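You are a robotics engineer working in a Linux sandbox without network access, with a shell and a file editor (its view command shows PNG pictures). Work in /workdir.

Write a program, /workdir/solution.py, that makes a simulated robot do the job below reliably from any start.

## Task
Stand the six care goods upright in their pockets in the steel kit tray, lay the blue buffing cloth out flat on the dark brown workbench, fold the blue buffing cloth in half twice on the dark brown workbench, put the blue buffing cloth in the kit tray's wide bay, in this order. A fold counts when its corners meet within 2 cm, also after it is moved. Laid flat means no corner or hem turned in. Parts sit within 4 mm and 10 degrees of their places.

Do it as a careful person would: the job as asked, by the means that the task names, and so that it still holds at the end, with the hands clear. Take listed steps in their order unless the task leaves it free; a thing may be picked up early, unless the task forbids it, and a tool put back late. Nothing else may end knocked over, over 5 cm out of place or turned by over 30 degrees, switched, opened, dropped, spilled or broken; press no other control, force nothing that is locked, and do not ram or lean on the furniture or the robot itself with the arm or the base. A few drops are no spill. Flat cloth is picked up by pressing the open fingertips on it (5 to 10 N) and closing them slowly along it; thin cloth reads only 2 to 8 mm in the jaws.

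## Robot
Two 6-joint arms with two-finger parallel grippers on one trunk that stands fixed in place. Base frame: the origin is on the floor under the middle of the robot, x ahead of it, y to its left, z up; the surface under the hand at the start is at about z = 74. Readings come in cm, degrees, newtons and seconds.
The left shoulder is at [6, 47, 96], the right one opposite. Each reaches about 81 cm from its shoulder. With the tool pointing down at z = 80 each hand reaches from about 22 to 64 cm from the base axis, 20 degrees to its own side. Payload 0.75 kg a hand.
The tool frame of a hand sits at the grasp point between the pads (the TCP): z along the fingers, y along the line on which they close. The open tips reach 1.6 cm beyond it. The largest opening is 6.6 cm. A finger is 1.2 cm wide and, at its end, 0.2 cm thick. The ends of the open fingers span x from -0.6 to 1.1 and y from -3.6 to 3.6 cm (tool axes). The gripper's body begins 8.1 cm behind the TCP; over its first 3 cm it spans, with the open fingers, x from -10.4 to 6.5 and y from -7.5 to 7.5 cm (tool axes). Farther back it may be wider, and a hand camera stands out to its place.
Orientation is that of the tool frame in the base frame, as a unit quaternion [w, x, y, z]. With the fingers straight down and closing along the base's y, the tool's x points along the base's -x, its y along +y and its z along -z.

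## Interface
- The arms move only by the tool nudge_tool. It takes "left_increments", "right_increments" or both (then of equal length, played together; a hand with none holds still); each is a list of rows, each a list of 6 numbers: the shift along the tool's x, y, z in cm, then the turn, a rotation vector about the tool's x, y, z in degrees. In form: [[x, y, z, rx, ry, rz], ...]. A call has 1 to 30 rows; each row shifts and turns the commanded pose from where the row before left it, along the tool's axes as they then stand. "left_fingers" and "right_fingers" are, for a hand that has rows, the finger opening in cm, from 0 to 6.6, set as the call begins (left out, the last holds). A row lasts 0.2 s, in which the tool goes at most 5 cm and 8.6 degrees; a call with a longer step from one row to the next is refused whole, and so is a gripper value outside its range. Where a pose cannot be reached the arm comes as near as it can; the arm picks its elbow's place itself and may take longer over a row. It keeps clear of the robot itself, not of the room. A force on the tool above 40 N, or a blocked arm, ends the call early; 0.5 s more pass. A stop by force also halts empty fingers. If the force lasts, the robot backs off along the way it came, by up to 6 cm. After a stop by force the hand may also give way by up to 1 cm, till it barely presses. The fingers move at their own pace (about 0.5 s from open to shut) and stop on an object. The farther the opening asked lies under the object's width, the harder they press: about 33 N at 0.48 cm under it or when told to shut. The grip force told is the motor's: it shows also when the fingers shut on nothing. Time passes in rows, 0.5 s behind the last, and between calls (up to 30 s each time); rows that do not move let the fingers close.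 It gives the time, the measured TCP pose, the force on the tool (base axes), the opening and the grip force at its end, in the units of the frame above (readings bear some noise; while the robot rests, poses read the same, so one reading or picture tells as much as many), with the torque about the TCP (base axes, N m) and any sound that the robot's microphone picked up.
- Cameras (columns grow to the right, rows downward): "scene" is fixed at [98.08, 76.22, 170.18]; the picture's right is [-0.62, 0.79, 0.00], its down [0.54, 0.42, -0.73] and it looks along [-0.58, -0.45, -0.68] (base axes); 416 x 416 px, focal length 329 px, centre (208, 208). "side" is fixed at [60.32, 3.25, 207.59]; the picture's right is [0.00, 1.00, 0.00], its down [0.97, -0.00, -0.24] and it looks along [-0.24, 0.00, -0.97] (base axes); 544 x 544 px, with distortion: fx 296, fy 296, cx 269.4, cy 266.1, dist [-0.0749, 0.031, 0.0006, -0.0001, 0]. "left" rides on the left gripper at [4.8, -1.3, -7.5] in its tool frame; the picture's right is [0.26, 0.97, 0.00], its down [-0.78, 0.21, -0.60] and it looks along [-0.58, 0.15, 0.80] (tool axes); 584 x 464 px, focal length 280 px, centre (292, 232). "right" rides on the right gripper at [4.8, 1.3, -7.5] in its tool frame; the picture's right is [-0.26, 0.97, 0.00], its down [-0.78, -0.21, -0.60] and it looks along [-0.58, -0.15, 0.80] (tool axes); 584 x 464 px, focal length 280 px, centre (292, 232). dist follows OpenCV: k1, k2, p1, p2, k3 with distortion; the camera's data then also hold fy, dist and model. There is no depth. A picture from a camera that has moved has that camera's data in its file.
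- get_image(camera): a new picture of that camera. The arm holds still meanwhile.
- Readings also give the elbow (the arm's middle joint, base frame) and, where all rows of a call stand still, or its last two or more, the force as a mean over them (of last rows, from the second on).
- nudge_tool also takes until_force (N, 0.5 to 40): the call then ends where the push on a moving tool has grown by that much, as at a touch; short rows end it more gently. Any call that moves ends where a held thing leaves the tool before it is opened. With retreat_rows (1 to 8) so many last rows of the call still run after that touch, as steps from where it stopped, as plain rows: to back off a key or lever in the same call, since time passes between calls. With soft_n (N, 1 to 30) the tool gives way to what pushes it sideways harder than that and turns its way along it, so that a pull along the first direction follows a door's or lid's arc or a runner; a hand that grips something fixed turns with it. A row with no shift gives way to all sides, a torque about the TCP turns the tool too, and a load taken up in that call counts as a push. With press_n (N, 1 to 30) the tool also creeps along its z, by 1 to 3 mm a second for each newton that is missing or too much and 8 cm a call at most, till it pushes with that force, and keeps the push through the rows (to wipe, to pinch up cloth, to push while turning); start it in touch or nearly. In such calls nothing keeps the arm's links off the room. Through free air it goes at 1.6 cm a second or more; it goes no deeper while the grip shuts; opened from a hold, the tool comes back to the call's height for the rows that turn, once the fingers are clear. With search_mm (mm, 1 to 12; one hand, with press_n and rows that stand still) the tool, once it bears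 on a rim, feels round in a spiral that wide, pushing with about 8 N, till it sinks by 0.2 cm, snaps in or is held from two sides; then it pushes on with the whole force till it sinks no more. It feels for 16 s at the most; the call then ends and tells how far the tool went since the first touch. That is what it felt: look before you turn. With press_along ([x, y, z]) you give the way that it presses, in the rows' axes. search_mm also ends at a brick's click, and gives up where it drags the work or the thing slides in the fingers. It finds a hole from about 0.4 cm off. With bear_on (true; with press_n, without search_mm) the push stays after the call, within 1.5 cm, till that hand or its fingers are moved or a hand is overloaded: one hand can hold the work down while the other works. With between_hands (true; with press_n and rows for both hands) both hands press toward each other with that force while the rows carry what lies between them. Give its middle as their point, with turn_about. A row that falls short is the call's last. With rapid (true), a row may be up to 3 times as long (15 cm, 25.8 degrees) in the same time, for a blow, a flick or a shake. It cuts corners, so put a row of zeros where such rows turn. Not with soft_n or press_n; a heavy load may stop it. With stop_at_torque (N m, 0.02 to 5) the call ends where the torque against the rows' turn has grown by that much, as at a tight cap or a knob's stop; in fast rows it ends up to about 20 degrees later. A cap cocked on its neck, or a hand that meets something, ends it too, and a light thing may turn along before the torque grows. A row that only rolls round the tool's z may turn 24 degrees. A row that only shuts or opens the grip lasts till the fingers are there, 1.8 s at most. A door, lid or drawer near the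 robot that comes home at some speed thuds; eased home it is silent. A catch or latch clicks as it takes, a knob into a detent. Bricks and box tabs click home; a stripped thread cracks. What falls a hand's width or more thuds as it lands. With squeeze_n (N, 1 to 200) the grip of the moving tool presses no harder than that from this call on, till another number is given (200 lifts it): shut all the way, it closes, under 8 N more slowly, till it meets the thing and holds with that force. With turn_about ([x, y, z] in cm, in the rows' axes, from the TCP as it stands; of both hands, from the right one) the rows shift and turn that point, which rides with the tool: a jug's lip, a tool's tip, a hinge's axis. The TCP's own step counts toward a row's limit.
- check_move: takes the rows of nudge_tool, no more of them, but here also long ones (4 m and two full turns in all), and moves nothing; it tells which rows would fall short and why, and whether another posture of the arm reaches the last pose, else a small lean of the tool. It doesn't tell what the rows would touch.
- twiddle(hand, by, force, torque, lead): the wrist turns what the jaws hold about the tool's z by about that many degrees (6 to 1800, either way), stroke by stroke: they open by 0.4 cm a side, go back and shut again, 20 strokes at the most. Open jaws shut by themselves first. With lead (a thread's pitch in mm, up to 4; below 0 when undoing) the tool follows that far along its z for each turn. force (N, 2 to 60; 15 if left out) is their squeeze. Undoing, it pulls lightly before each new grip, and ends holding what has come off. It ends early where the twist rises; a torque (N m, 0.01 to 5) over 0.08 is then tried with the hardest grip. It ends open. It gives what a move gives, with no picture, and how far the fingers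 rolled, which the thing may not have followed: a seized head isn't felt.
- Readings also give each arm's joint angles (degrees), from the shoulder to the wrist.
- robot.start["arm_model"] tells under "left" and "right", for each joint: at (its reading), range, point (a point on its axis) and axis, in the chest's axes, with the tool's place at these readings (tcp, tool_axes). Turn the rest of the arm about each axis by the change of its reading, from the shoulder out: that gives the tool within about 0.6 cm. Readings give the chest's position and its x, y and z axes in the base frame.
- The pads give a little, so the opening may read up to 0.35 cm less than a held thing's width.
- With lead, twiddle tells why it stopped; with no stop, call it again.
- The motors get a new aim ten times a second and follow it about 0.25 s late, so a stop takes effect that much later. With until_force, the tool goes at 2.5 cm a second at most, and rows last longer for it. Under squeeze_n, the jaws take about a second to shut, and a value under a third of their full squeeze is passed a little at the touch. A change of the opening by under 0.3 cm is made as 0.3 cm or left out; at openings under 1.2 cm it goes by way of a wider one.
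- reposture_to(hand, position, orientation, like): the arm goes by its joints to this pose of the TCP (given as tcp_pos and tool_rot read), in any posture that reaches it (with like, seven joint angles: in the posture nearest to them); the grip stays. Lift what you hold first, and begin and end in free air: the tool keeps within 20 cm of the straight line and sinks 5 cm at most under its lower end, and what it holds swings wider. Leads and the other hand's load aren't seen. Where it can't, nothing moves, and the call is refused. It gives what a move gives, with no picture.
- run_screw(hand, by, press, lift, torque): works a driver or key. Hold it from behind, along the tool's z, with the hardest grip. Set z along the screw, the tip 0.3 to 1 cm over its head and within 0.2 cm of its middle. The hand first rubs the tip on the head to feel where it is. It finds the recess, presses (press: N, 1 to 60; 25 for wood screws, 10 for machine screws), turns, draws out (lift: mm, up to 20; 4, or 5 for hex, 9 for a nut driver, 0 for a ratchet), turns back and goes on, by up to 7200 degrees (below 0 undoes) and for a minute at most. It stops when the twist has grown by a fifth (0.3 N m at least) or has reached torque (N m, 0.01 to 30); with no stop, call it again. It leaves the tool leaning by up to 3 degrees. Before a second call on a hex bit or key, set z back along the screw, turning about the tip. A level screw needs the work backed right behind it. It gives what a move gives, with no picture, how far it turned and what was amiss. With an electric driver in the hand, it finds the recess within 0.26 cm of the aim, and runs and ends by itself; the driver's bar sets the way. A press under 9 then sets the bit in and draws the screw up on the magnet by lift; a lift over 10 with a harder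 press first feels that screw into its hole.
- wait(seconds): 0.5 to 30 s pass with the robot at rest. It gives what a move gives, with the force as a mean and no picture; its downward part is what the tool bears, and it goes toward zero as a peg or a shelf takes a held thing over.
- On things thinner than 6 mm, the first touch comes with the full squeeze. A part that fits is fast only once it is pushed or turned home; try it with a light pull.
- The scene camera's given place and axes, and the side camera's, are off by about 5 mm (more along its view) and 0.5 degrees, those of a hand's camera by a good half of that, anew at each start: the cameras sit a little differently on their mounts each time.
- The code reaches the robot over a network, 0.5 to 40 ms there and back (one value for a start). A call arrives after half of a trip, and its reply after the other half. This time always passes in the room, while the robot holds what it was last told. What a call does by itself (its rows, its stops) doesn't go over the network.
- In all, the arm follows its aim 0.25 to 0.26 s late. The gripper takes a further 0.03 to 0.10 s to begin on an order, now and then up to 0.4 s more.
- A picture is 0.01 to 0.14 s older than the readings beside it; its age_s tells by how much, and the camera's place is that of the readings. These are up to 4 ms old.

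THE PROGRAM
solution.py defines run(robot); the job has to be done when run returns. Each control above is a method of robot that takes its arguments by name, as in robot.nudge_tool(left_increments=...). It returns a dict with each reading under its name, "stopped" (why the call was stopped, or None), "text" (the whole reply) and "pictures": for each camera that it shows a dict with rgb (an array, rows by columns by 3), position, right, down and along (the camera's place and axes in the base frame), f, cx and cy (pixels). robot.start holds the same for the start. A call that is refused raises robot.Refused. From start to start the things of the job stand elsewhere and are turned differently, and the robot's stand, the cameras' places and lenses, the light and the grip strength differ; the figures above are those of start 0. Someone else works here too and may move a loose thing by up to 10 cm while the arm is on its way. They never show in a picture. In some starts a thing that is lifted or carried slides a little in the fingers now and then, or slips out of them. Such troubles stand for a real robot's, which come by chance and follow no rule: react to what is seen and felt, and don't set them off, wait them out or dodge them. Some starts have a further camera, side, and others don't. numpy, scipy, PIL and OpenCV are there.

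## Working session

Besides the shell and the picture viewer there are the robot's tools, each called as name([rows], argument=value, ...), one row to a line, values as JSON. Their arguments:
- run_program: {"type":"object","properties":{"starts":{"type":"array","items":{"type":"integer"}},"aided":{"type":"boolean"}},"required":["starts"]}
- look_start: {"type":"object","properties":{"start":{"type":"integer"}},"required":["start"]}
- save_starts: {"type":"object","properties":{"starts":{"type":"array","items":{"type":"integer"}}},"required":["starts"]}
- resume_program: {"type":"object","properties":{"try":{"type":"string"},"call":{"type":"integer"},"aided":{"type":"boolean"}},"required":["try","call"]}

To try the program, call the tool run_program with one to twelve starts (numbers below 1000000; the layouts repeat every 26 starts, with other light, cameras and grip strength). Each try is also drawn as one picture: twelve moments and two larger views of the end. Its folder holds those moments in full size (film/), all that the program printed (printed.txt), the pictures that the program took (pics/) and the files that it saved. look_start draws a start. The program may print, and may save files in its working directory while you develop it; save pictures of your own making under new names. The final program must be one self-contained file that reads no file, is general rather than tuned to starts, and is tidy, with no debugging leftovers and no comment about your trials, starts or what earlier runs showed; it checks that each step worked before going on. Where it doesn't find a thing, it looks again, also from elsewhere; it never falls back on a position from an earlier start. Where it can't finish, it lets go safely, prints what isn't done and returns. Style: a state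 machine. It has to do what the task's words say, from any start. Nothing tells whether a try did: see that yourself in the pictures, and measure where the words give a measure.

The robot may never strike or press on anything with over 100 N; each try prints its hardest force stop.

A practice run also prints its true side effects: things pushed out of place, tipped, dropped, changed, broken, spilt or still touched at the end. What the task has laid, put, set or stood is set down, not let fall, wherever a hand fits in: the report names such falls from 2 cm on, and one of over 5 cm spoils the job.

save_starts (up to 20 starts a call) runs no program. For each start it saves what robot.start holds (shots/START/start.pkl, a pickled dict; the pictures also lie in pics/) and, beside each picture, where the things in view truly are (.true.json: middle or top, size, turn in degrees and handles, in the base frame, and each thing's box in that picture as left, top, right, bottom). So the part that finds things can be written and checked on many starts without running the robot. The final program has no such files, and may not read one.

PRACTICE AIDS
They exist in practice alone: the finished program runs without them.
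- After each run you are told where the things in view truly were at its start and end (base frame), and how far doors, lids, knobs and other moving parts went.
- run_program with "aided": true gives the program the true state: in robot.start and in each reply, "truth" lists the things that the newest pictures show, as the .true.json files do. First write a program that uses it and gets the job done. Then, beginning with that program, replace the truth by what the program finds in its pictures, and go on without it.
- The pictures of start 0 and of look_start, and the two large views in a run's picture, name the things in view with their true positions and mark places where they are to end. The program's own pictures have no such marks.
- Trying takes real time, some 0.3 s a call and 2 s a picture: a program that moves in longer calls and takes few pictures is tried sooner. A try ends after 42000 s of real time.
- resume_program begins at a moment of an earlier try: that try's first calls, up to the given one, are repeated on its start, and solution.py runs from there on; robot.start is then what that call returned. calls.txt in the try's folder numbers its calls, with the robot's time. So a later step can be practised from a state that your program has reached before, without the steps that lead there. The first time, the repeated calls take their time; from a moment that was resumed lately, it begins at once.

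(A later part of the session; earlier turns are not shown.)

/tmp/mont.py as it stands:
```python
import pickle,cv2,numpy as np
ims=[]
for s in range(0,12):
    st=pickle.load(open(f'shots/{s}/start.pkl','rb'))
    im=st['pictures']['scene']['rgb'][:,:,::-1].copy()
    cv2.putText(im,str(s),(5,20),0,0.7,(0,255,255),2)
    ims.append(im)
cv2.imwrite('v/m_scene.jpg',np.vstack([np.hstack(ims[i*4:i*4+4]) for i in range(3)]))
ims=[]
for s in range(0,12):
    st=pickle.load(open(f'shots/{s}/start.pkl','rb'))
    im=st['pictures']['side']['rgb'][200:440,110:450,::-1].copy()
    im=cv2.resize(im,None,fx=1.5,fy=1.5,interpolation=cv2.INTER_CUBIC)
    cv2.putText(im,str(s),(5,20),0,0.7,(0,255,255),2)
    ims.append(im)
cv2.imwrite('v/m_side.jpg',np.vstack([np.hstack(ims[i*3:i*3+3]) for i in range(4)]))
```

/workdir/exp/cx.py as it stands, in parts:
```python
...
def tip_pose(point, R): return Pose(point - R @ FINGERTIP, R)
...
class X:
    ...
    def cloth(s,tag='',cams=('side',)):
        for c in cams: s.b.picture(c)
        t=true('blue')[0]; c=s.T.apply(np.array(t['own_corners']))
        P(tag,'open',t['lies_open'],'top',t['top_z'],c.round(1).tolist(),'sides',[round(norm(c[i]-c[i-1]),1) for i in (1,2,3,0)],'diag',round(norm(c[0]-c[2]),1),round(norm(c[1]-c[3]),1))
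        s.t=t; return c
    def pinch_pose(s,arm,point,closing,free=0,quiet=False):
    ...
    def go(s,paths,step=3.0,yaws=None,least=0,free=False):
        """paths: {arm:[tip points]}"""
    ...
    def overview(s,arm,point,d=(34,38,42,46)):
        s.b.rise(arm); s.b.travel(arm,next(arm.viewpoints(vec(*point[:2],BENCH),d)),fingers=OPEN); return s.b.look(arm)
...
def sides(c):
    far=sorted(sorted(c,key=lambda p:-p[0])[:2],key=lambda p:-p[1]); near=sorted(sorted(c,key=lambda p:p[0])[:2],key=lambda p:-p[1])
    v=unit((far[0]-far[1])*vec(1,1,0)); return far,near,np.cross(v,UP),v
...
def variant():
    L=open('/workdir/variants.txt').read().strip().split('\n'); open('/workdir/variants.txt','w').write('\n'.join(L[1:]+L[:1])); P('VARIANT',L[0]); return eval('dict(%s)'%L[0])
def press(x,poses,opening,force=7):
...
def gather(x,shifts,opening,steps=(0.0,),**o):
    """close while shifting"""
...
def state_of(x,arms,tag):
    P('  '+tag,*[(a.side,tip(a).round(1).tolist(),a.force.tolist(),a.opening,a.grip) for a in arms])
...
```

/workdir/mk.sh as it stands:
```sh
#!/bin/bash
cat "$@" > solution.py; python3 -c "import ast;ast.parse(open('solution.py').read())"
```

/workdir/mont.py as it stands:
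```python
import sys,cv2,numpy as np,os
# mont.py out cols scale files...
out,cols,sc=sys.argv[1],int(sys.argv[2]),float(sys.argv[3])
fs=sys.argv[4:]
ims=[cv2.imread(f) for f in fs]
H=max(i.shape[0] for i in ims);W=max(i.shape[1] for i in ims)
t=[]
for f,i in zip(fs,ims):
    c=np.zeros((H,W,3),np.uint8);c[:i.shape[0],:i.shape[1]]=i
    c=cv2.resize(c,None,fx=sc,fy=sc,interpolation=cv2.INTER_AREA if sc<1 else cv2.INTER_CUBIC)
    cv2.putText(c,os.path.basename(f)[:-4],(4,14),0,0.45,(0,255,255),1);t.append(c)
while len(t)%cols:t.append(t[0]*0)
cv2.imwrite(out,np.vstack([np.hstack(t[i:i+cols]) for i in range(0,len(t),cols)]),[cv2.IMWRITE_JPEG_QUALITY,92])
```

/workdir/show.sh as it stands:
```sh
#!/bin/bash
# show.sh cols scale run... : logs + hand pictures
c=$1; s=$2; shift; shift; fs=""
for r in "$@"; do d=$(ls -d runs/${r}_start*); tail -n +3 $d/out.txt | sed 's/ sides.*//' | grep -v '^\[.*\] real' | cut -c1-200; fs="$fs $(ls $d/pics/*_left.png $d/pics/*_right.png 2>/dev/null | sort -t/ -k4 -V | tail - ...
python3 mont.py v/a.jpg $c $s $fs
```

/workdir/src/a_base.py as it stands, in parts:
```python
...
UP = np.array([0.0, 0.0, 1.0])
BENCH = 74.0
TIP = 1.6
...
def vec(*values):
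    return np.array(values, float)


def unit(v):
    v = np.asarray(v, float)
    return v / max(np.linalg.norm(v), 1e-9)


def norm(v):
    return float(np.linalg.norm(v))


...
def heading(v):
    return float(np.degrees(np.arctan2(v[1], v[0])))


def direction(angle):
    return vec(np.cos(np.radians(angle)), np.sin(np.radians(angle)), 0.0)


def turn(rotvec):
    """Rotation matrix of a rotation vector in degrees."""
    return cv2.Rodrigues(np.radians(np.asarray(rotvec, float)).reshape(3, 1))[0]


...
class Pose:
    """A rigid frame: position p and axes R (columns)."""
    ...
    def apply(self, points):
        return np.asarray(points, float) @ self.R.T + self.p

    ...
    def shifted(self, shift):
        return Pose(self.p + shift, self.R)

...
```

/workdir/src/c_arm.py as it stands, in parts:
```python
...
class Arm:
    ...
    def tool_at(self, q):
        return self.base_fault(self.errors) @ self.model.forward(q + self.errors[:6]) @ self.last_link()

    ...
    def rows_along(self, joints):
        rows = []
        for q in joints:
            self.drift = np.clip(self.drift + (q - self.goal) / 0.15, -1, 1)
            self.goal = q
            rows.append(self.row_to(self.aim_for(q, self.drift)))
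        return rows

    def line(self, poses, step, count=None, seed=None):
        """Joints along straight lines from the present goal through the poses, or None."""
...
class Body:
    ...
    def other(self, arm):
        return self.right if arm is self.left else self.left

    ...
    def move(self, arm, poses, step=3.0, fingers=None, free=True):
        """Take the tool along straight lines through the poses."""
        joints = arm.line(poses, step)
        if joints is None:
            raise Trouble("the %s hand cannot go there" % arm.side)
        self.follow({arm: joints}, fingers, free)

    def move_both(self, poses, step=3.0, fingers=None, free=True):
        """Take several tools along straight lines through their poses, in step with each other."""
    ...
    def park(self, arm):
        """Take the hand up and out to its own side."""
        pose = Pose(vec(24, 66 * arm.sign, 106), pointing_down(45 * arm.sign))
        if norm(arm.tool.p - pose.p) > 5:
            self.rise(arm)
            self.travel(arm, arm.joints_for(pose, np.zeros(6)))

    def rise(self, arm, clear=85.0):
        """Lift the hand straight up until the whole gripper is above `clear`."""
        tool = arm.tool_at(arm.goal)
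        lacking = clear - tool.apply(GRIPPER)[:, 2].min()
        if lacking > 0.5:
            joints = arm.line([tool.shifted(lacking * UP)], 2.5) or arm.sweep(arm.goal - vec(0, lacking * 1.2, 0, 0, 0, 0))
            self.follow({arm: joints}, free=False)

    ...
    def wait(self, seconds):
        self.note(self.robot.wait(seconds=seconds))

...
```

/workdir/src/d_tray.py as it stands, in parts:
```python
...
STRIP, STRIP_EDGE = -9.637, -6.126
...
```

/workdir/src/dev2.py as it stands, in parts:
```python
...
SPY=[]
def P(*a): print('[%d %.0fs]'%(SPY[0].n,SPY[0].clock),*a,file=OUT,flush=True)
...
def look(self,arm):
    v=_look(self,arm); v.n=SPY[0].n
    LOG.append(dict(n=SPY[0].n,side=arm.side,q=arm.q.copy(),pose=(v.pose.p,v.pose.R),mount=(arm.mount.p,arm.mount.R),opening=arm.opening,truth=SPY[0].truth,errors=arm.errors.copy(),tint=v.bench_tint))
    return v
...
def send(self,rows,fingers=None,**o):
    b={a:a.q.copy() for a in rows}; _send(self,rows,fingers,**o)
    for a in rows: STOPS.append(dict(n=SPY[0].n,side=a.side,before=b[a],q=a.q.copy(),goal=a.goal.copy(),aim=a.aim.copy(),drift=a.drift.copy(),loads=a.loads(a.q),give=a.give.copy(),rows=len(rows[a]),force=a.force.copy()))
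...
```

View /workdir/v/a.jpg

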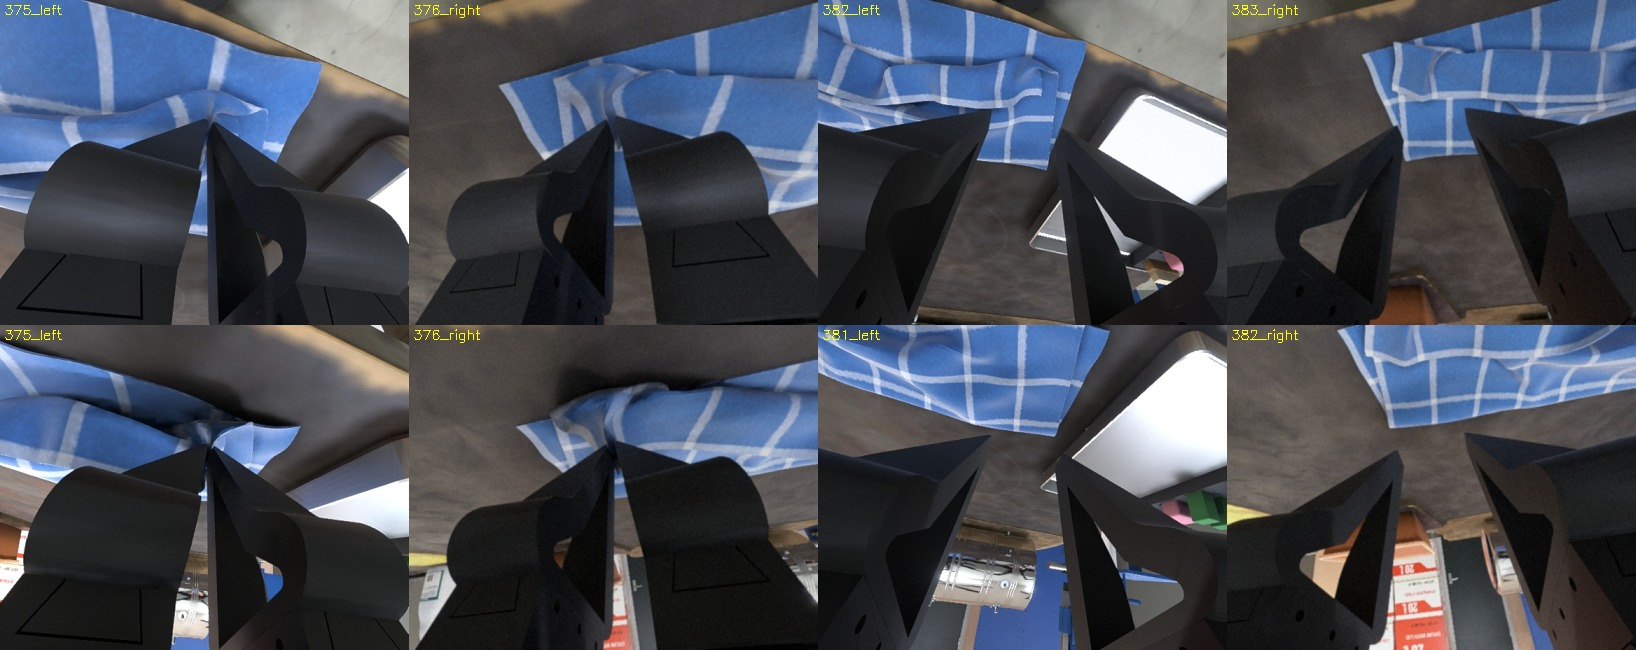

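```bash
cd /workdir
cat > exp/c4.py <<'E'
BASE='/workdir/runs/014_start1/ck_277.pkl'; CALL=317
def lay(x,poses,start,run,h0,end=1.0,step=2.0,n=6):
    """poses: {arm:R}; start {arm:xy}; run: vector"""
    b=x.b
    b.move_both({a:[tip_pose(vec(*start[a][:2],BENCH+h0),R)] for a,R in poses.items()},3.0,free=False); b.wait(1.0)
    x.cloth('hang')
    b.move_both({a:[tip_pose(vec(*start[a][:2],BENCH+h0+(end-h0)*t)+run*t,R) for t in np.linspace(0,1,n+1)[1:]] for a,R in poses.items()},step,free=False)
def mid1(x,e=2.0,o=4.0,h=17.0,run=-22,x0=54,pull=0.3,look=True):
    L,R=x.L,x.R; b=x.b
    c=x.cloth('flat'); far,near,u,v=sides(c); flat=lambda p:vec(*p[:2],BENCH)
    b.send({a:[[0.0]*6] for a in (L,R)},o,squeeze_n=200)
    sg={L:-1,R:1}; M={L:flat(far[0]+near[0])/vec(2,2,1)+sg[L]*e*v,R:flat(far[1]+near[1])/vec(2,2,1)+sg[R]*e*v+vec(0,0.6,0)}
    poses={a:x.pinch_pose(a,M[a],heading(u),0)[0] for a in sg}
    press(x,poses,o)
    gather(x,{a:0*v for a in sg},o)
    b.move_both({a:[poses[a].shifted(3*UP)] for a in sg},1.0,free=False); state_of(x,sg,'lifted')
    if look: b.look(L); b.look(R)
    b.move_both({a:[poses[a].shifted(h*UP-sg[a]*pull*v)] for a in sg},2.0,free=False); state_of(x,sg,'up')
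    mid=(M[L]+M[R])/2; st={a:M[a]-sg[a]*pull*v+(x0-mid[0])*u for a in sg}
    x.go({a:[vec(*st[a][:2],BENCH+h)] for a in sg}); b.wait(1.0); x.cloth('hang',('side','scene'))
    x.go({a:[vec(*st[a][:2],BENCH+h+(1.2-h)*t)+run*u*t+(t==1)*sg[a]*pull*v for t in np.linspace(0,1,7)[1:]] for a in sg},2.0); x.cloth('down')
    if look: b.look(L); b.look(R)
    b.send({a:[[0.0]*6] for a in sg},o); x.cloth('open')
    b.move_both({a:[a.tool_at(a.goal).shifted(12*UP)] for a in sg},1.5,free=False)
    c1=x.cloth('folded'); P('RESULT',[((c1[i]-c1[j])).round(1).tolist() for i,j in ((0,1),(3,2))])
    if look: b.look(L); b.look(R)
    return c1
def mid2(x,arm,o=4.0,h=22.0,run=27,y0=-20,off=0.0,look=True):
    b=x.b; b.park(b.other(arm))
    c=x.cloth('strip'); A,B=(c[0]+c[1])/2,(c[2]+c[3])/2; v=unit((B-A)*vec(1,1,0)); u=np.cross(v,UP); m=x.T.apply(x.t['centre'])
    u*=np.sign((m-A)@u); M=vec(*((A+B)/2+(7.0+off)*u)[:2],BENCH)
    pose=x.pinch_pose(arm,M,heading(v),0)[0]
    press(x,{arm:pose},o,9); gather(x,{arm:0*v},o)
    b.move(arm,[pose.shifted(3*UP)],1.0,free=False); state_of(x,[arm],'lifted')
    if look: b.look(arm)
    x.go({arm:[M+h*UP]},2.0)
    st=M+(y0-M[1])*v
    x.go({arm:[st+h*UP]}); b.wait(1.0); x.cloth('hang',('side','scene'))
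    x.go({arm:[st+(h+(1.5-h)*t)*UP+run*v*t for t in np.linspace(0,1,7)[1:]]},2.0); x.cloth('down')
    if look: b.look(arm)
    b.send({arm:[[0.0]*6]},o); x.cloth('open')
    b.move(arm,[arm.tool_at(arm.goal).shifted(12*UP)],1.5,free=False)
    c1=x.cloth('folded'); P('RESULT2 worst %.1f'%max(norm(p-q) for p in c1 for q in c1))
    x.overview(arm,x.T.apply(x.t['centre']),(26,30,34))
def experiment(job):
    x=X(job); L,R=x.L,x.R
    for a in (L,R): x.b.rise(a,82)
    k=variant()
    mid1(x,**k.get('one',{}))
    mid2(x,R,**k.get('two',{}))
E
cat > variants.txt <<'E'
one={}
E
./mk.sh src/[a-h]_*.py src/dev2.py exp/cx.py exp/c4.py
```

```text
(no output)
```

resume_program(try="018_start1", call=317, aided=true)

```text
start 1: the program ran to its end; ended at 482 s after 52 calls; force stops 0; side effects: none; picture: runs/026_start1/film.png
truly, at the start (base frame, cm): steel kit tray middle [37.1, 32.0, 75.4], turned -91.0 degrees; polish bottle middle [59.5, 35.2, 78.4], turned -171.0 degrees; wax jar middle [62.9, 8.6, 76.0], turned -174.0 degrees; buffing bar middle [72.6, 32.4, 77.1], turned -46.0 degrees; buffing bar middle [60.2, 19.6, 77.1], turned 83.0 degrees; scouring block middle [75.7, 38.5, 76.3], turned 22.0 degrees; hand brush middle [60.2, 27.6, 76.5], turned -128.0 degrees; blue buffing cloth middle [47.2, -7.3, 76.7], its own corners [[48.4, -13.6, 74.2], [57.3, -13.3, 74.1], [50.3, -12.5, 79.3], [38.9, 1.7, 74.1]], 17% lying open; dark brown workbench top [60.0, -30.5, 74.0], turned -90.0 degrees; kit tray's wide bay top [37.0, 28.5, 74.4], turned -91.0 degrees
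truly, at the end (base frame, cm): steel kit tray middle [37.2, 31.9, 75.4], turned -92.0 degrees; polish bottle middle [28.0, 41.8, 78.8], turned -169.0 degrees; wax jar middle [33.4, 41.6, 76.4], turned -125.0 degrees; buffing bar middle [38.8, 43.3, 77.5], turned -92.0 degrees; buffing bar middle [38.7, 39.5, 77.5], turned 89.0 degrees; scouring block middle [42.9, 41.4, 76.7], turned 88.0 degrees; hand brush middle [47.3, 41.2, 76.9], turned -92.0 degrees; blue buffing cloth middle [37.7, -2.4, 75.1], its own corners [[44.7, -9.7, 74.1], [30.3, -16.5, 74.9], [42.8, -3.1, 74.4], [43.8, -8.1, 74.5]], 29% lying open; dark brown workbench top [60.0, -30.5, 74.0], turned -90.0 degrees; kit tray's wide bay top [37.1, 28.4, 74.4], turned -92.0 degrees
```

```bash
cd /workdir && ./show.sh 4 0.7 026 && python3 mont.py v/a.jpg 4 0.7 $(ls runs/026_start1/pics/*_{left,right,scene}.png | sort -t/ -k4 -V)
```

```text
[320 419s] VARIANT one={}
[321 419s] flat open 0.98 top 75.0 [[57.0, -22.6, 74.1], [27.8, -24.5, 74.1], [25.7, 14.2, 74.1], [54.3, 16.5, 74.1]]
[322 420s]   pinch pose left [40.17 13.39 74.  ] yaw -86 lean 0.0
[322 420s]   pinch pose right [ 42.3  -20.92  74.  ] yaw 94 lean 0.0
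[328 427s]   pressed ('left', [40.4, 13.0, 74.2], [-1.1, 1.8, 5.6]) ('right', [42.7, -20.8, 74.2], [-2.0, -1.5, 6.4])
[329 433s]   closing 0.0 6.4s ('left', 0.25, 7.0, [-2.0, 1.1, 5.6]) ('right', 0.2, 32.8, [-2.1, -1.0, 6.1])
[330 434s]   lifted ('left', [40.0, 13.1, 77.0], [0.4, -1.0, -1.4], 0.25, 7.3) ('right', [42.6, -20.8, 77.0], [-0.5, 0.9, -0.9], 0.2, 32.7)
[333 437s]   up ('left', [39.9, 13.5, 90.9], [-0.8, -1.1, -1.6], 0.25, 7.0) ('right', [42.4, -21.1, 90.8], [0.4, 0.8, -1.4], 0.2, 33.1)
[334 438s]   at ('left', [52.8, 14.6, 90.9], [-0.1, 0.0, -0.1], [0.1, -1.6, 1.8], 0.25, 7.1) ('right', [55.2, -20.1, 91.1], [0.1, 0.2, 0.1], [-3.0, -2.1, -0.6], 0.2, 33.1)
[337 440s] hang open 0.09 top 92.2 [[55.8, -22.4, 78.0], [55.6, -22.7, 77.7], [52.0, 16.1, 77.4], [53.3, 16.2, 78.1]]
[338 444s]   at ('left', [30.9, 12.8, 75.1], [-0.0, 0.1, -0.1], [0.3, -0.7, 1.9], 0.25, 7.1) ('right', [33.1, -21.6, 75.2], [-0.0, -0.0, 0.0], [1.3, 0.7, -0.7], 0.2, 33.2)
[339 444s] down open 0.49 top 76.5 [[46.6, -23.5, 74.1], [46.0, -23.6, 74.1], [43.5, 15.9, 74.6], [44.1, 15.8, 74.5]]
[343 445s] open open 0.51 top 75.6 [[46.6, -23.5, 74.1], [46.0, -23.6, 74.1], [43.5, 15.9, 74.6], [44.1, 15.7, 74.5]]
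[345 447s] folded open 0.51 top 75.6 [[46.6, -23.5, 74.1], [46.0, -23.6, 74.1], [43.5, 15.9, 74.6], [44.1, 15.7, 74.5]]
[345 447s] RESULT [[0.6, 0.1, 0.0], [0.6, -0.2, -0.1]]
[349 452s] strip open 0.51 top 75.6 [[46.6, -23.5, 74.1], [46.0, -23.6, 74.1], [43.5, 15.9, 74.6], [44.1, 15.7, 74.5]]
[349 452s]   pinch pose right [38.1  -4.29 74.  ] yaw 4 lean 0.0
[352 458s]   pressed ('right', [38.1, -4.2, 74.2], [-2.3, -3.2, 10.2])
[353 464s]   closing 0.0 6.3s ('right', 0.46, 4.5, [-0.9, -1.3, 10.2])
[354 466s]   lifted ('right', [38.0, -4.3, 76.7], [-0.3, 0.0, -0.9], 0.2, 33.1)
[356 469s]   at ('right', [37.8, -4.3, 95.4], [-0.3, 0.0, -0.6], [0.9, 1.0, -0.8], 0.2, 33.3)
[357 470s]   at ('right', [39.3, -20.0, 95.9], [0.2, -0.1, -0.1], [2.7, 2.4, 0.6], 0.2, 32.9)
[360 472s] hang open 0.11 top 97.3 [[45.2, -20.7, 77.2], [39.6, -22.7, 74.6], [41.8, -11.0, 74.6], [43.8, -20.1, 77.1]]
[361 476s]   at ('right', [37.4, 7.1, 75.7], [0.0, 0.1, 0.2], [-1.3, -2.8, 1.9], 0.2, 33.0)
[362 476s] down open 0.28 top 77.5 [[44.3, -9.6, 74.1], [30.0, -16.8, 75.0], [42.4, -3.4, 74.4], [43.4, -8.4, 74.5]]
[365 477s] open open 0.28 top 77.0 [[44.3, -10.0, 74.1], [30.0, -16.8, 74.9], [42.5, -3.4, 74.4], [43.4, -8.4, 74.4]]
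[367 480s] folded open 0.29 top 77.0 [[44.3, -10.0, 74.1], [29.9, -16.8, 74.9], [42.4, -3.4, 74.4], [43.4, -8.4, 74.5]]
[367 480s] RESULT2 worst 18.3
```

View /workdir/v/a.jpg

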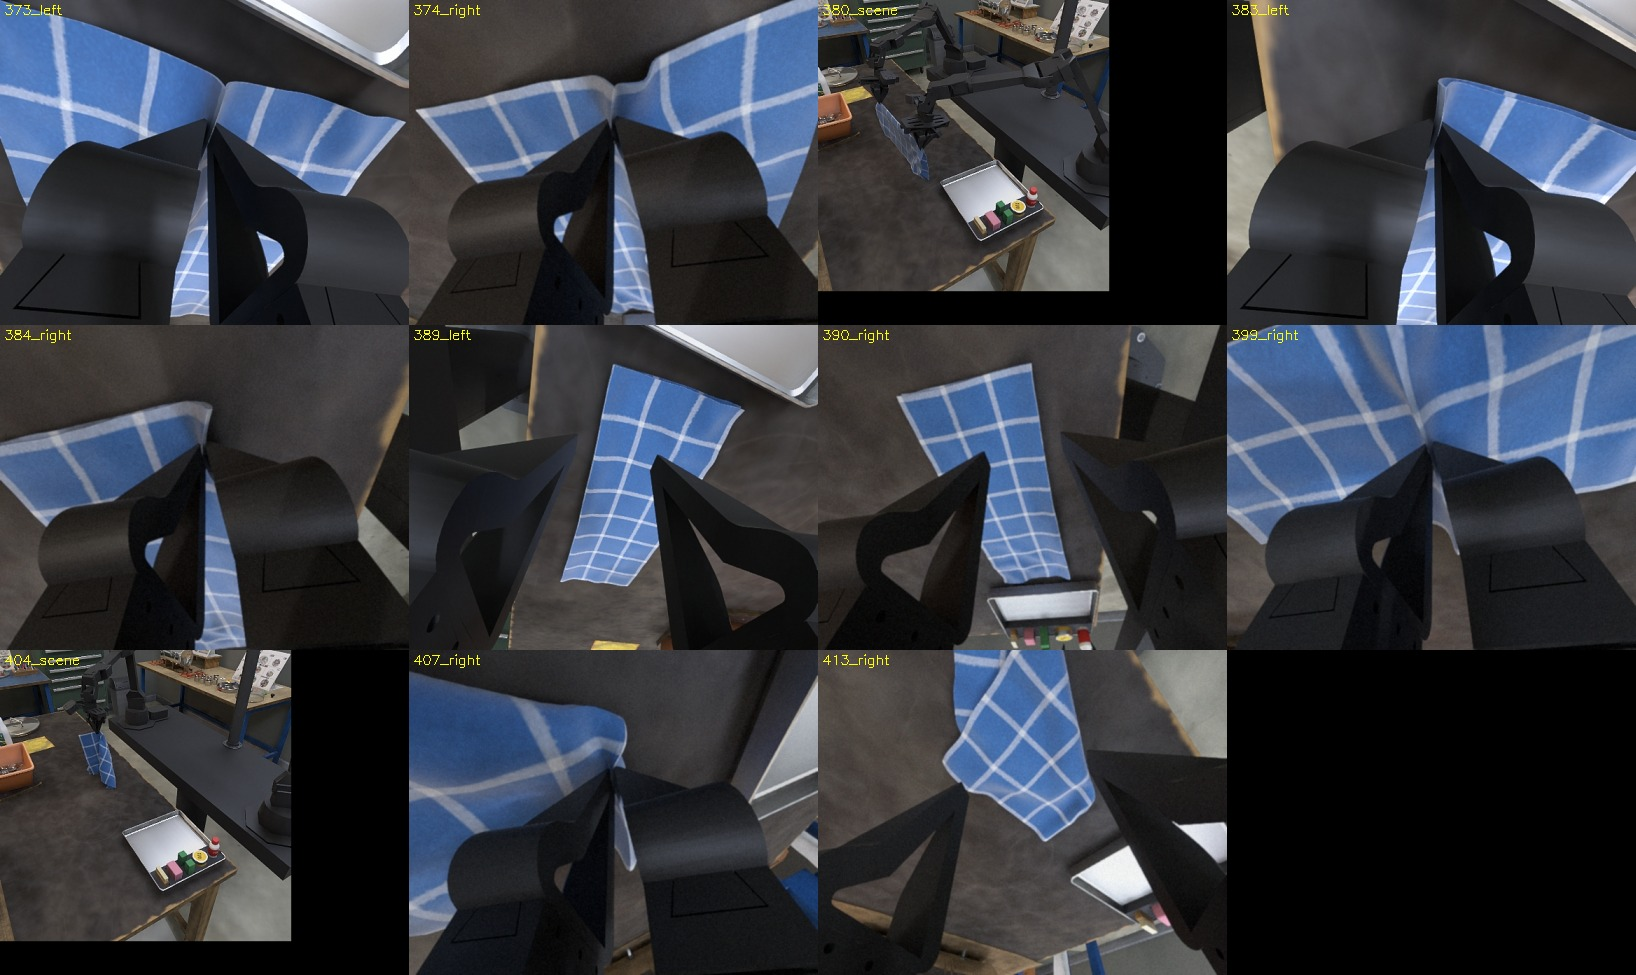

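```bash
cd /workdir
tail -5 runs/026_start1/calls.txt | cut -c1-150; grep -n '^ *34[4-7]' runs/026_start1/calls.txt | cut -c1-150
cat > exp/c5.py <<'E'
BASE='/workdir/runs/014_start1/ck_277.pkl'; CALL=345
def experiment(job):
    x=X(job); L,R=x.L,x.R; b=x.b
    b.park(L)
    for i,(d,o,F,mode) in enumerate([(2,4,8,'fast'),(2,6.5,8,'fast'),(2,4,18,'fast'),(2,4,8,'slow'),(2,6.5,8,'slow'),(2,4,4,'fast'),(2,4,8,'steps'),(2,6.5,18,'steps'),(2,4,8,'soft'),(1,3,8,'fast'),(5,6.5,12,'fast'),(2,4,8,'press')]):
        c=x.cloth('strip'); A,B=(c[0]+c[1])/2,(c[2]+c[3])/2; v=unit((B-A)*vec(1,1,0)); u=np.cross(v,UP)
        M=vec(*(A+(B-A)*(0.2,0.45,0.7)[i%3]-d*u)[:2],BENCH)
        pose=x.pinch_pose(R,M,heading(v),0,True)[0]
        press(x,{R:pose},o,F); t0=SPY[0].clock
        try:
            if mode=='fast': b.send({R:[[0.0,0.0,0.0,0.0,0.0,0.02]]*4},0.0)
            if mode=='slow': b.send({R:[[0.0]*6]},0.0)
            if mode=='soft': b.send({R:[[0.0]*6]},0.0,squeeze_n=15)
            if mode=='press': b.send({R:[[0.0]*6]*5},0.0,squeeze_n=200,press_n=8)
            if mode=='steps':
                for s in list(np.arange(o-0.7,1.2,-0.7))+[0]: b.send({R:[[0.0]*6]},s)
            info='%.1fs %.2f/%.0f'%(SPY[0].clock-t0,R.opening,R.grip)
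            b.move(R,[pose.shifted(4*UP)],1.0,free=False)
        except Slip as e: info='slip'
        P('TRIAL',d,o,F,mode,info,'lifted %.2f/%.0f'%(R.opening,R.grip)); b.look(R)
        b.move(R,[pose.shifted(0.8*UP)],1.5,free=False); b.send({R:[[0.0]*6]},o); b.move(R,[pose.shifted(4*UP)],2.5,free=False)
E
./mk.sh src/[a-h]_*.py src/dev2.py exp/cx.py exp/c5.py
```

```text
365 477.3 s get_image
366 479.5 s nudge_tool
367 479.5 s get_image
368 481.9 s nudge_tool
369 481.9 s get_image
344:344 447.4 s nudge_tool
345:345 447.4 s get_image
346:346 447.5 s get_image
347:347 447.6 s get_image
```

resume_program(try="026_start1", call=345, aided=true)

```text
start 1: the program ran to its end; ended at 513 s after 59 calls; force stops 0; side effects: none; picture: runs/027_start1/film.png
truly, at the start (base frame, cm): steel kit tray middle [37.1, 32.0, 75.4], turned -91.0 degrees; polish bottle middle [59.5, 35.2, 78.4], turned -171.0 degrees; wax jar middle [62.9, 8.6, 76.0], turned -174.0 degrees; buffing bar middle [72.6, 32.4, 77.1], turned -46.0 degrees; buffing bar middle [60.2, 19.6, 77.1], turned 83.0 degrees; scouring block middle [75.7, 38.5, 76.3], turned 22.0 degrees; hand brush middle [60.2, 27.6, 76.5], turned -128.0 degrees; blue buffing cloth middle [47.2, -7.3, 76.7], its own corners [[48.4, -13.6, 74.2], [57.3, -13.3, 74.1], [50.3, -12.5, 79.3], [38.9, 1.7, 74.1]], 17% lying open; dark brown workbench top [60.0, -30.5, 74.0], turned -90.0 degrees; kit tray's wide bay top [37.0, 28.5, 74.4], turned -91.0 degrees
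truly, at the end (base frame, cm): steel kit tray middle [37.2, 31.9, 75.4], turned -92.0 degrees; polish bottle middle [28.0, 41.8, 78.8], turned -169.0 degrees; wax jar middle [33.4, 41.6, 76.4], turned -125.0 degrees; buffing bar middle [38.8, 43.3, 77.5], turned -92.0 degrees; buffing bar middle [38.7, 39.5, 77.5], turned 89.0 degrees; scouring block middle [42.9, 41.4, 76.7], turned 88.0 degrees; hand brush middle [47.3, 41.2, 76.9], turned -92.0 degrees; blue buffing cloth middle [43.7, -4.3, 74.6], its own corners [[53.1, -18.3, 74.1], [52.4, -18.7, 74.1], [50.0, 12.9, 74.7], [52.8, 9.6, 74.1]], 45% lying open; dark brown workbench top [60.0, -30.5, 74.0], turned -90.0 degrees; kit tray's wide bay top [37.1, 28.4, 74.4], turned -92.0 degrees; sleeve nut middle [72.8, -32.5, 76.3], turned 36.0 degrees; washer middle [70.8, -34.7, 76.0], turned -90.0 degrees; sleeve nut middle [74.6, -31.7, 76.4], turned -83.0 degrees; sleeve nut middle [76.8, -30.6, 76.3], turned -16.0 degrees; wide washer middle [75.7, -33.0, 76.0], turned 131.0 degrees; sleeve nut middle [76.3, -33.2, 76.5], turned 89.0 degrees
EXC
```

```bash
cd /workdir && d=$(ls -d runs/* | tail -1); echo $d; grep -E 'TRIAL|STOP|Trace|Error' $d/out.txt | cut -c1-150; grep strip $d/out.txt | tail -1 | cut -c1-150; python3 mont.py v/a.jpg 4 0.7 $(ls $d/pics/*_right.png | sort -t/ -k4 -V)
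```

```text
runs/027_start1
[355 462s] TRIAL 2 4 8 fast 1.5s 0.22/33 lifted 0.22/33
[364 473s] TRIAL 2 6.5 8 fast 2.6s 0.85/33 lifted 0.34/33
[377 487s] STOPPED nudge_tool stopped in row 7 (right hand): the held thing left the tool; the commanded pose is now the measured one
[378 488s] TRIAL 2 4 18 fast slip lifted 0.00/26
[390 500s] TRIAL 2 4 8 slow 2.1s 0.43/33 lifted 0.42/33
[399 510s] TRIAL 2 6.5 8 slow 2.1s 0.27/28 lifted 0.27/28
[404 513s] Traceback (most recent call last):
TypeError: 'NoneType' object is not subscriptable
[404 513s] strip open 0.45 top 78.4 [[52.7, -18.6, 74.1], [52.0, -19.0, 74.1], [49.6, 12.6, 74.7], [52.4, 9.3, 74.1]] sides [0.8, 31.7, 4.4, 27.9] dia
```

View /workdir/v/a.jpg

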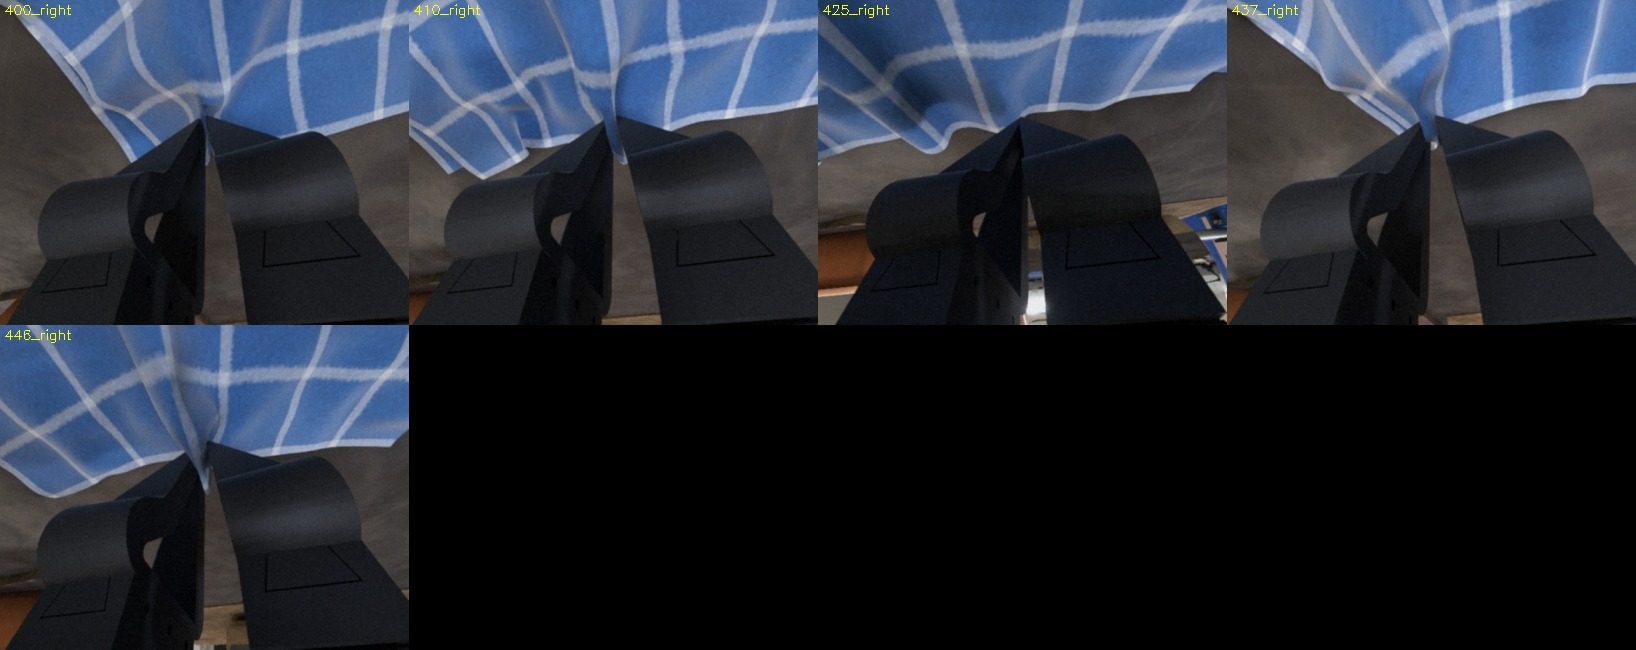

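```bash
cd /workdir
cat > exp/c5.py <<'E'
BASE='/workdir/runs/014_start1/ck_277.pkl'; CALL=345
def experiment(job):
    x=X(job); L,R=x.L,x.R; b=x.b
    for i,(di,do,F,share) in enumerate(variant()['t']):
        c=x.cloth('strip'); A,B=(c[0]+c[1])/2,(c[2]+c[3])/2; v=unit((B-A)*vec(1,1,0)); u=np.cross(v,UP); o=di+do
        M={R:vec(*(A+4.5*v+(do-di)/2*u)[:2],BENCH),L:vec(*(B-4.0*v+(do-di)/2*u)[:2],BENCH)}
        poses={a:x.pinch_pose(a,M[a],heading(u),0,True)[0] for a in M}
        press(x,poses,o,F)
        gather(x,{a:-u*o/2*share+1e-3*v for a in M},o)
        held={a:poses[a].shifted(-u*o/2*share) for a in M}
        try: b.move_both({a:[held[a].shifted(8*UP-3*u)] for a in M},1.2,free=False)
        except Slip as e: P('slip')
        c=x.cloth('up'); P('TRIAL',di,do,F,share,'R %.2f/%.0f'%(R.opening,R.grip),c[[0,1],2],'L %.2f/%.0f'%(L.opening,L.grip),c[[3,2],2]); b.look(L); b.look(R)
        b.move_both({a:[held[a].shifted(1.0*UP+1.0*u)] for a in M},1.5,free=False); b.send({a:[[0.0]*6] for a in M},o); b.move_both({a:[held[a].shifted(6*UP)] for a in M},2.5,free=False)
    x.cloth('strip'); b.look(L); b.look(R)
E
echo "t=[(3.0,1.0,8,1),(2.2,1.0,8,1),(3.0,1.0,8,0),(4.0,1.0,8,1),(3.0,1.0,14,1)]" > variants.txt
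./mk.sh src/[a-h]_*.py src/dev2.py exp/cx.py exp/c5.py
```

```text
(no output)
```

resume_program(try="026_start1", call=345, aided=true)

```text
start 1: the program ran to its end; ended at 509 s after 70 calls; force stops 0; side effects: none; picture: runs/028_start1/film.png
truly, at the start (base frame, cm): steel kit tray middle [37.1, 32.0, 75.4], turned -91.0 degrees; polish bottle middle [59.5, 35.2, 78.4], turned -171.0 degrees; wax jar middle [62.9, 8.6, 76.0], turned -174.0 degrees; buffing bar middle [72.6, 32.4, 77.1], turned -46.0 degrees; buffing bar middle [60.2, 19.6, 77.1], turned 83.0 degrees; scouring block middle [75.7, 38.5, 76.3], turned 22.0 degrees; hand brush middle [60.2, 27.6, 76.5], turned -128.0 degrees; blue buffing cloth middle [47.2, -7.3, 76.7], its own corners [[48.4, -13.6, 74.2], [57.3, -13.3, 74.1], [50.3, -12.5, 79.3], [38.9, 1.7, 74.1]], 17% lying open; dark brown workbench top [60.0, -30.5, 74.0], turned -90.0 degrees; kit tray's wide bay top [37.0, 28.5, 74.4], turned -91.0 degrees
truly, at the end (base frame, cm): steel kit tray middle [37.2, 31.9, 75.4], turned -92.0 degrees; polish bottle middle [28.0, 41.8, 78.8], turned -169.0 degrees; wax jar middle [33.4, 41.6, 76.4], turned -125.0 degrees; buffing bar middle [38.8, 43.3, 77.5], turned -92.0 degrees; buffing bar middle [38.7, 39.5, 77.5], turned 89.0 degrees; scouring block middle [42.9, 41.4, 76.7], turned 88.0 degrees; hand brush middle [47.3, 41.2, 76.9], turned -92.0 degrees; blue buffing cloth middle [39.7, -2.3, 74.4], its own corners [[50.6, -18.6, 74.1], [47.7, -18.5, 74.1], [44.6, 16.5, 74.6], [45.9, 15.7, 74.5]], 50% lying open; dark brown workbench top [60.0, -30.5, 74.0], turned -90.0 degrees; kit tray's wide bay top [37.1, 28.4, 74.4], turned -92.0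 degrees; washer middle [70.8, -34.7, 76.0], turned -90.0 degrees; sleeve nut middle [72.8, -32.5, 76.3], turned 36.0 degrees; sleeve nut middle [74.6, -31.7, 76.4], turned -83.0 degrees; washer middle [73.0, -36.3, 76.8], turned -90.0 degrees; sleeve nut middle [76.8, -30.6, 76.3], turned -16.0 degrees; wide washer middle [75.7, -33.0, 76.0], turned 131.0 degrees
```

```bash
cd /workdir && d=$(ls -d runs/* | tail -1); echo $d; grep -E 'TRIAL|STOP|Trace|Error|strip|closing' $d/out.txt | sed 's/ sides.*//'| cut -c1-150;  python3 mont.py v/a.jpg 4 0.65 $(ls $d/pics/*_{left,right}.png | sort -t/ -k4 -V)
```

```text
runs/028_start1
[349 449s] strip open 0.51 top 75.6 [[46.6, -23.5, 74.1], [46.0, -23.6, 74.1], [43.5, 15.9, 74.6], [44.1, 15.7, 74.5]]
[355 456s]   closing 0.0 1.5s ('right', 0.2, 32.8, [3.5, 0.8, 3.4]) ('left', 0.22, 33.2, [2.8, -1.4, 3.5])
[357 459s] TRIAL 3.0 1.0 8 1 R 0.20/33 [82.4 74.8] L 0.22/34 [84.3 74.7]
[363 463s] strip open 0.5 top 76.0 [[47.3, -22.5, 74.1], [45.9, -23.2, 74.7], [43.5, 15.8, 74.4], [44.1, 16.0, 74.9]]
[367 467s]   closing 0.0 1.3s ('right', 0.0, 24.0, [3.7, 2.0, 4.1]) ('left', 0.17, 33.0, [3.2, -1.4, 4.2])
[369 469s] TRIAL 2.2 1.0 8 1 R 0.00/24 [74.1 74.6] L 0.17/34 [82.2 74.7]
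[375 473s] strip open 0.51 top 76.1 [[47.9, -20.6, 74.1], [45.4, -23.1, 74.6], [42.8, 16.2, 74.4], [43.2, 16.4, 74.8]]
[379 478s]   closing 0.0 1.7s ('right', 0.2, 33.3, [-1.9, -2.4, 6.4]) ('left', 0.42, 32.6, [-0.7, 1.9, 11.7])
[381 480s] TRIAL 3.0 1.0 8 0 R 0.20/33 [82.3 74.9] L 0.17/34 [82.  74.6]
[387 484s] strip open 0.53 top 75.9 [[49.2, -20.5, 74.3], [45.7, -23.3, 74.5], [44.6, 16.1, 74.4], [45.2, 16.3, 74.6]]
[390 488s]   closing 0.0 1.7s ('right', 0.25, 33.2, [3.5, 2.3, 3.7]) ('left', 0.38, 30.5, [3.3, -3.4, 2.5])
[392 491s] TRIAL 4.0 1.0 8 1 R 0.25/33 [82. 75.] L 0.38/31 [81.1 82.2]
[398 495s] strip open 0.47 top 76.2 [[48.1, -19.0, 74.3], [48.4, -18.4, 74.2], [45.5, 14.9, 74.3], [44.9, 15.7, 74.3]]
[405 502s]   closing 0.0 1.5s ('right', 0.22, 32.7, [4.6, 1.6, 7.4]) ('left', 0.18, 33.4, [3.1, -1.8, 6.4])
[407 504s] TRIAL 3.0 1.0 14 1 R 0.21/33 [83.4 74.6] L 0.18/33 [83.6 74.9]
[413 509s] strip open 0.5 top 76.3 [[50.2, -18.9, 74.1], [47.3, -18.8, 74.1], [44.2, 16.2, 74.6], [45.5, 15.4, 74.5]]
```

View /workdir/v/a.jpg

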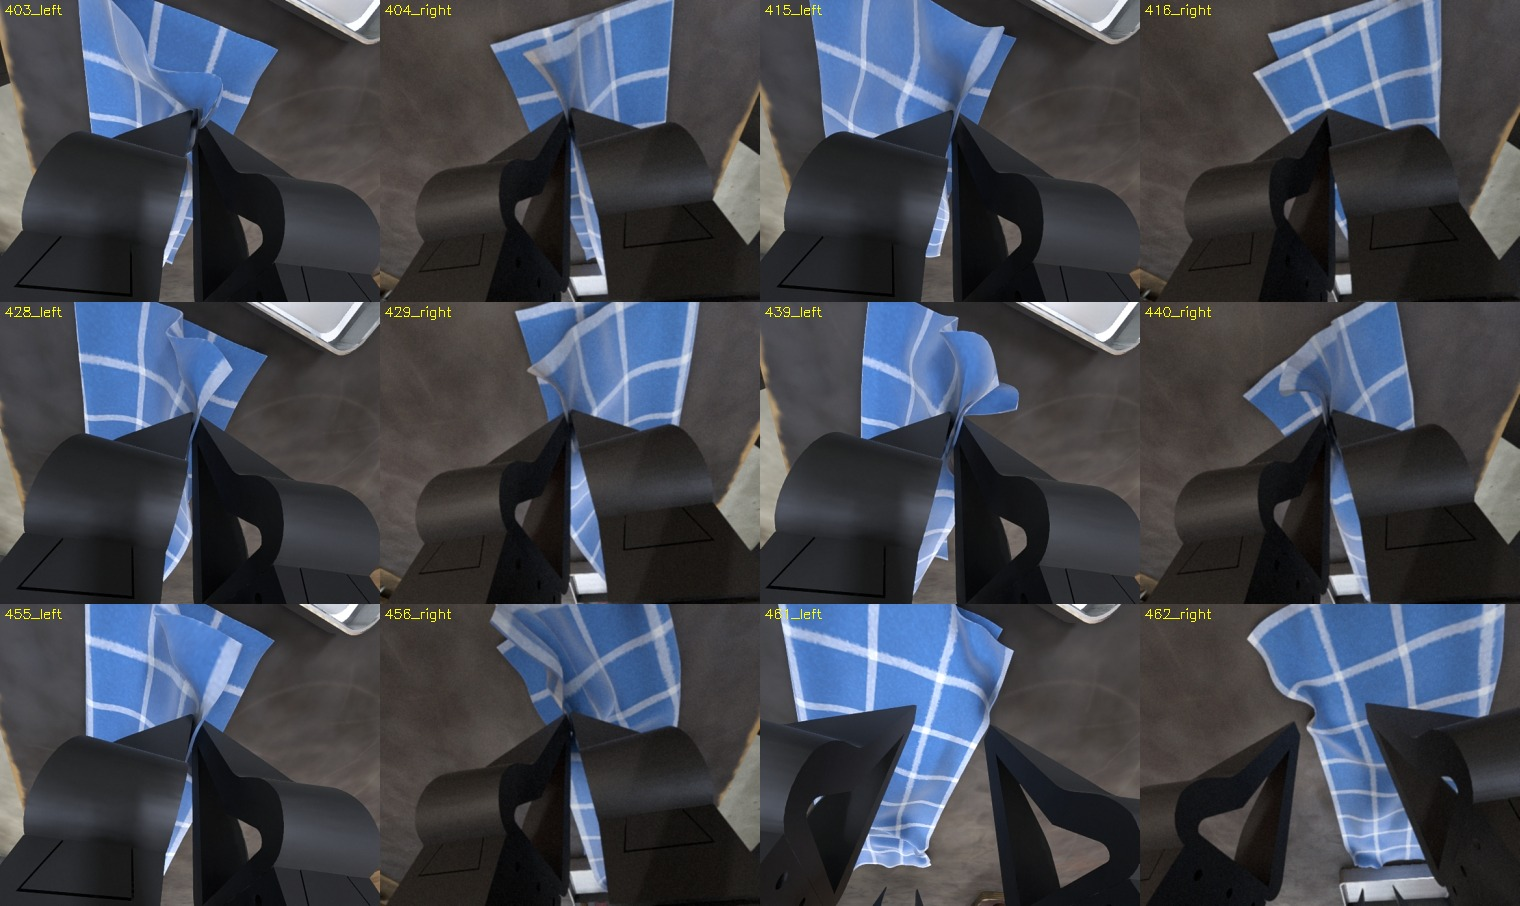

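```bash
cd /workdir
cat > exp/c5.py <<'E'
BASE='/workdir/runs/014_start1/ck_277.pkl'; CALL=345
def experiment(job):
    x=X(job); L,R=x.L,x.R; b=x.b
    for i,(di,do,F,roll) in enumerate(variant()['t']):
        c=x.cloth('strip'); A,B=(c[0]+c[1])/2,(c[2]+c[3])/2; v=unit((B-A)*vec(1,1,0)); u=np.cross(v,UP); o=di+do
        E={R:vec(*(A+4.5*v+do*u)[:2],BENCH),L:vec(*(B-4.0*v+do*u)[:2],BENCH)}
        Rs={a:turn(roll*np.cross(-u,UP))@x.pinch_pose(a,E[a],heading(u),0,True)[0].R for a in E}
        def at(a,p,op):
            side=np.sign(Rs[a][:,1]@u); return Pose(p-Rs[a]@vec(0.35,side*(op/2+0.15),TIP),Rs[a])
        poses={a:at(a,E[a],o) for a in E}
        press(x,poses,o,F); sink={a:a.tool_at(a.goal).p-poses[a].p for a in E}
        steps=[s for s in (o-1.0,o-2.0,o-3.0,o-4.0) if s>1.2]+[0.0]
        try:
            for s in steps:
                j={a:a.line([at(a,E[a]-(o-s)*u,s).shifted(sink[a])],1,1 if s else 2) for a in E}
                b.send({a:a.rows_along(p) for a,p in j.items()},s)
        except Slip as e: P('slip')
        state_of(x,E,'closing')
        held={a:at(a,E[a]-o*u,0) for a in E}
        try: b.move_both({a:[held[a].shifted(8*UP-3*u)] for a in E},1.2,free=False)
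        except Slip as e: P('slip')
        c=x.cloth('up'); P('TRIAL',di,do,F,roll,'R %.2f/%.0f'%(R.opening,R.grip),c[[0,1],2],'L %.2f/%.0f'%(L.opening,L.grip),c[[3,2],2]); b.look(L); b.look(R)
        b.move_both({a:[held[a].shifted(1.5*UP+0.5*u)] for a in E},1.5,free=False); b.send({a:[[0.0]*6] for a in E},2.5); b.move_both({a:[held[a].shifted(6*UP+2*u)] for a in E},2.5,free=False)
    x.cloth('strip'); b.look(L); b.look(R)
E
echo "t=[(3.0,1.0,8,6),(3.0,1.0,8,15),(4.0,1.0,8,6),(3.0,1.0,8,30),(3.0,1.0,8,10)]" > variants.txt
./mk.sh src/[a-h]_*.py src/dev2.py exp/cx.py exp/c5.py
```

```text
(no output)
```

resume_program(try="026_start1", call=345, aided=true)

```text
start 1: the program ran to its end; ended at 513 s after 77 calls; force stops 0; side effects: none; picture: runs/029_start1/film.png
truly, at the start (base frame, cm): steel kit tray middle [37.1, 32.0, 75.4], turned -91.0 degrees; polish bottle middle [59.5, 35.2, 78.4], turned -171.0 degrees; wax jar middle [62.9, 8.6, 76.0], turned -174.0 degrees; buffing bar middle [72.6, 32.4, 77.1], turned -46.0 degrees; buffing bar middle [60.2, 19.6, 77.1], turned 83.0 degrees; scouring block middle [75.7, 38.5, 76.3], turned 22.0 degrees; hand brush middle [60.2, 27.6, 76.5], turned -128.0 degrees; blue buffing cloth middle [47.2, -7.3, 76.7], its own corners [[48.4, -13.6, 74.2], [57.3, -13.3, 74.1], [50.3, -12.5, 79.3], [38.9, 1.7, 74.1]], 17% lying open; dark brown workbench top [60.0, -30.5, 74.0], turned -90.0 degrees; kit tray's wide bay top [37.0, 28.5, 74.4], turned -91.0 degrees
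truly, at the end (base frame, cm): steel kit tray middle [37.2, 31.9, 75.4], turned -92.0 degrees; polish bottle middle [28.0, 41.8, 78.8], turned -169.0 degrees; wax jar middle [33.4, 41.6, 76.4], turned -125.0 degrees; buffing bar middle [38.8, 43.3, 77.5], turned -92.0 degrees; buffing bar middle [38.7, 39.5, 77.5], turned 89.0 degrees; scouring block middle [42.9, 41.4, 76.7], turned 88.0 degrees; hand brush middle [47.3, 41.2, 76.9], turned -92.0 degrees; blue buffing cloth middle [37.1, -4.1, 74.3], its own corners [[46.1, -21.9, 74.4], [44.5, -23.8, 74.7], [43.0, 14.7, 74.1], [42.7, 16.3, 74.1]], 51% lying open; dark brown workbench top [60.0, -30.5, 74.0], turned -90.0 degrees; kit tray's wide bay top [37.1, 28.4, 74.4], turned -92.0 degrees; washer middle [70.8, -34.7, 76.0], turned -90.0 degrees; sleeve nut middle [72.8, -32.5, 76.3], turned 36.0 degrees; sleeve nut middle [74.6, -31.7, 76.4], turned -83.0 degrees; washer middle [73.0, -36.3, 76.8], turned -90.0 degrees; wide washer middle [75.7, -33.0, 76.0], turned 131.0 degrees; sleeve nut middle [76.8, -30.6, 76.3], turned -16.0 degrees
```

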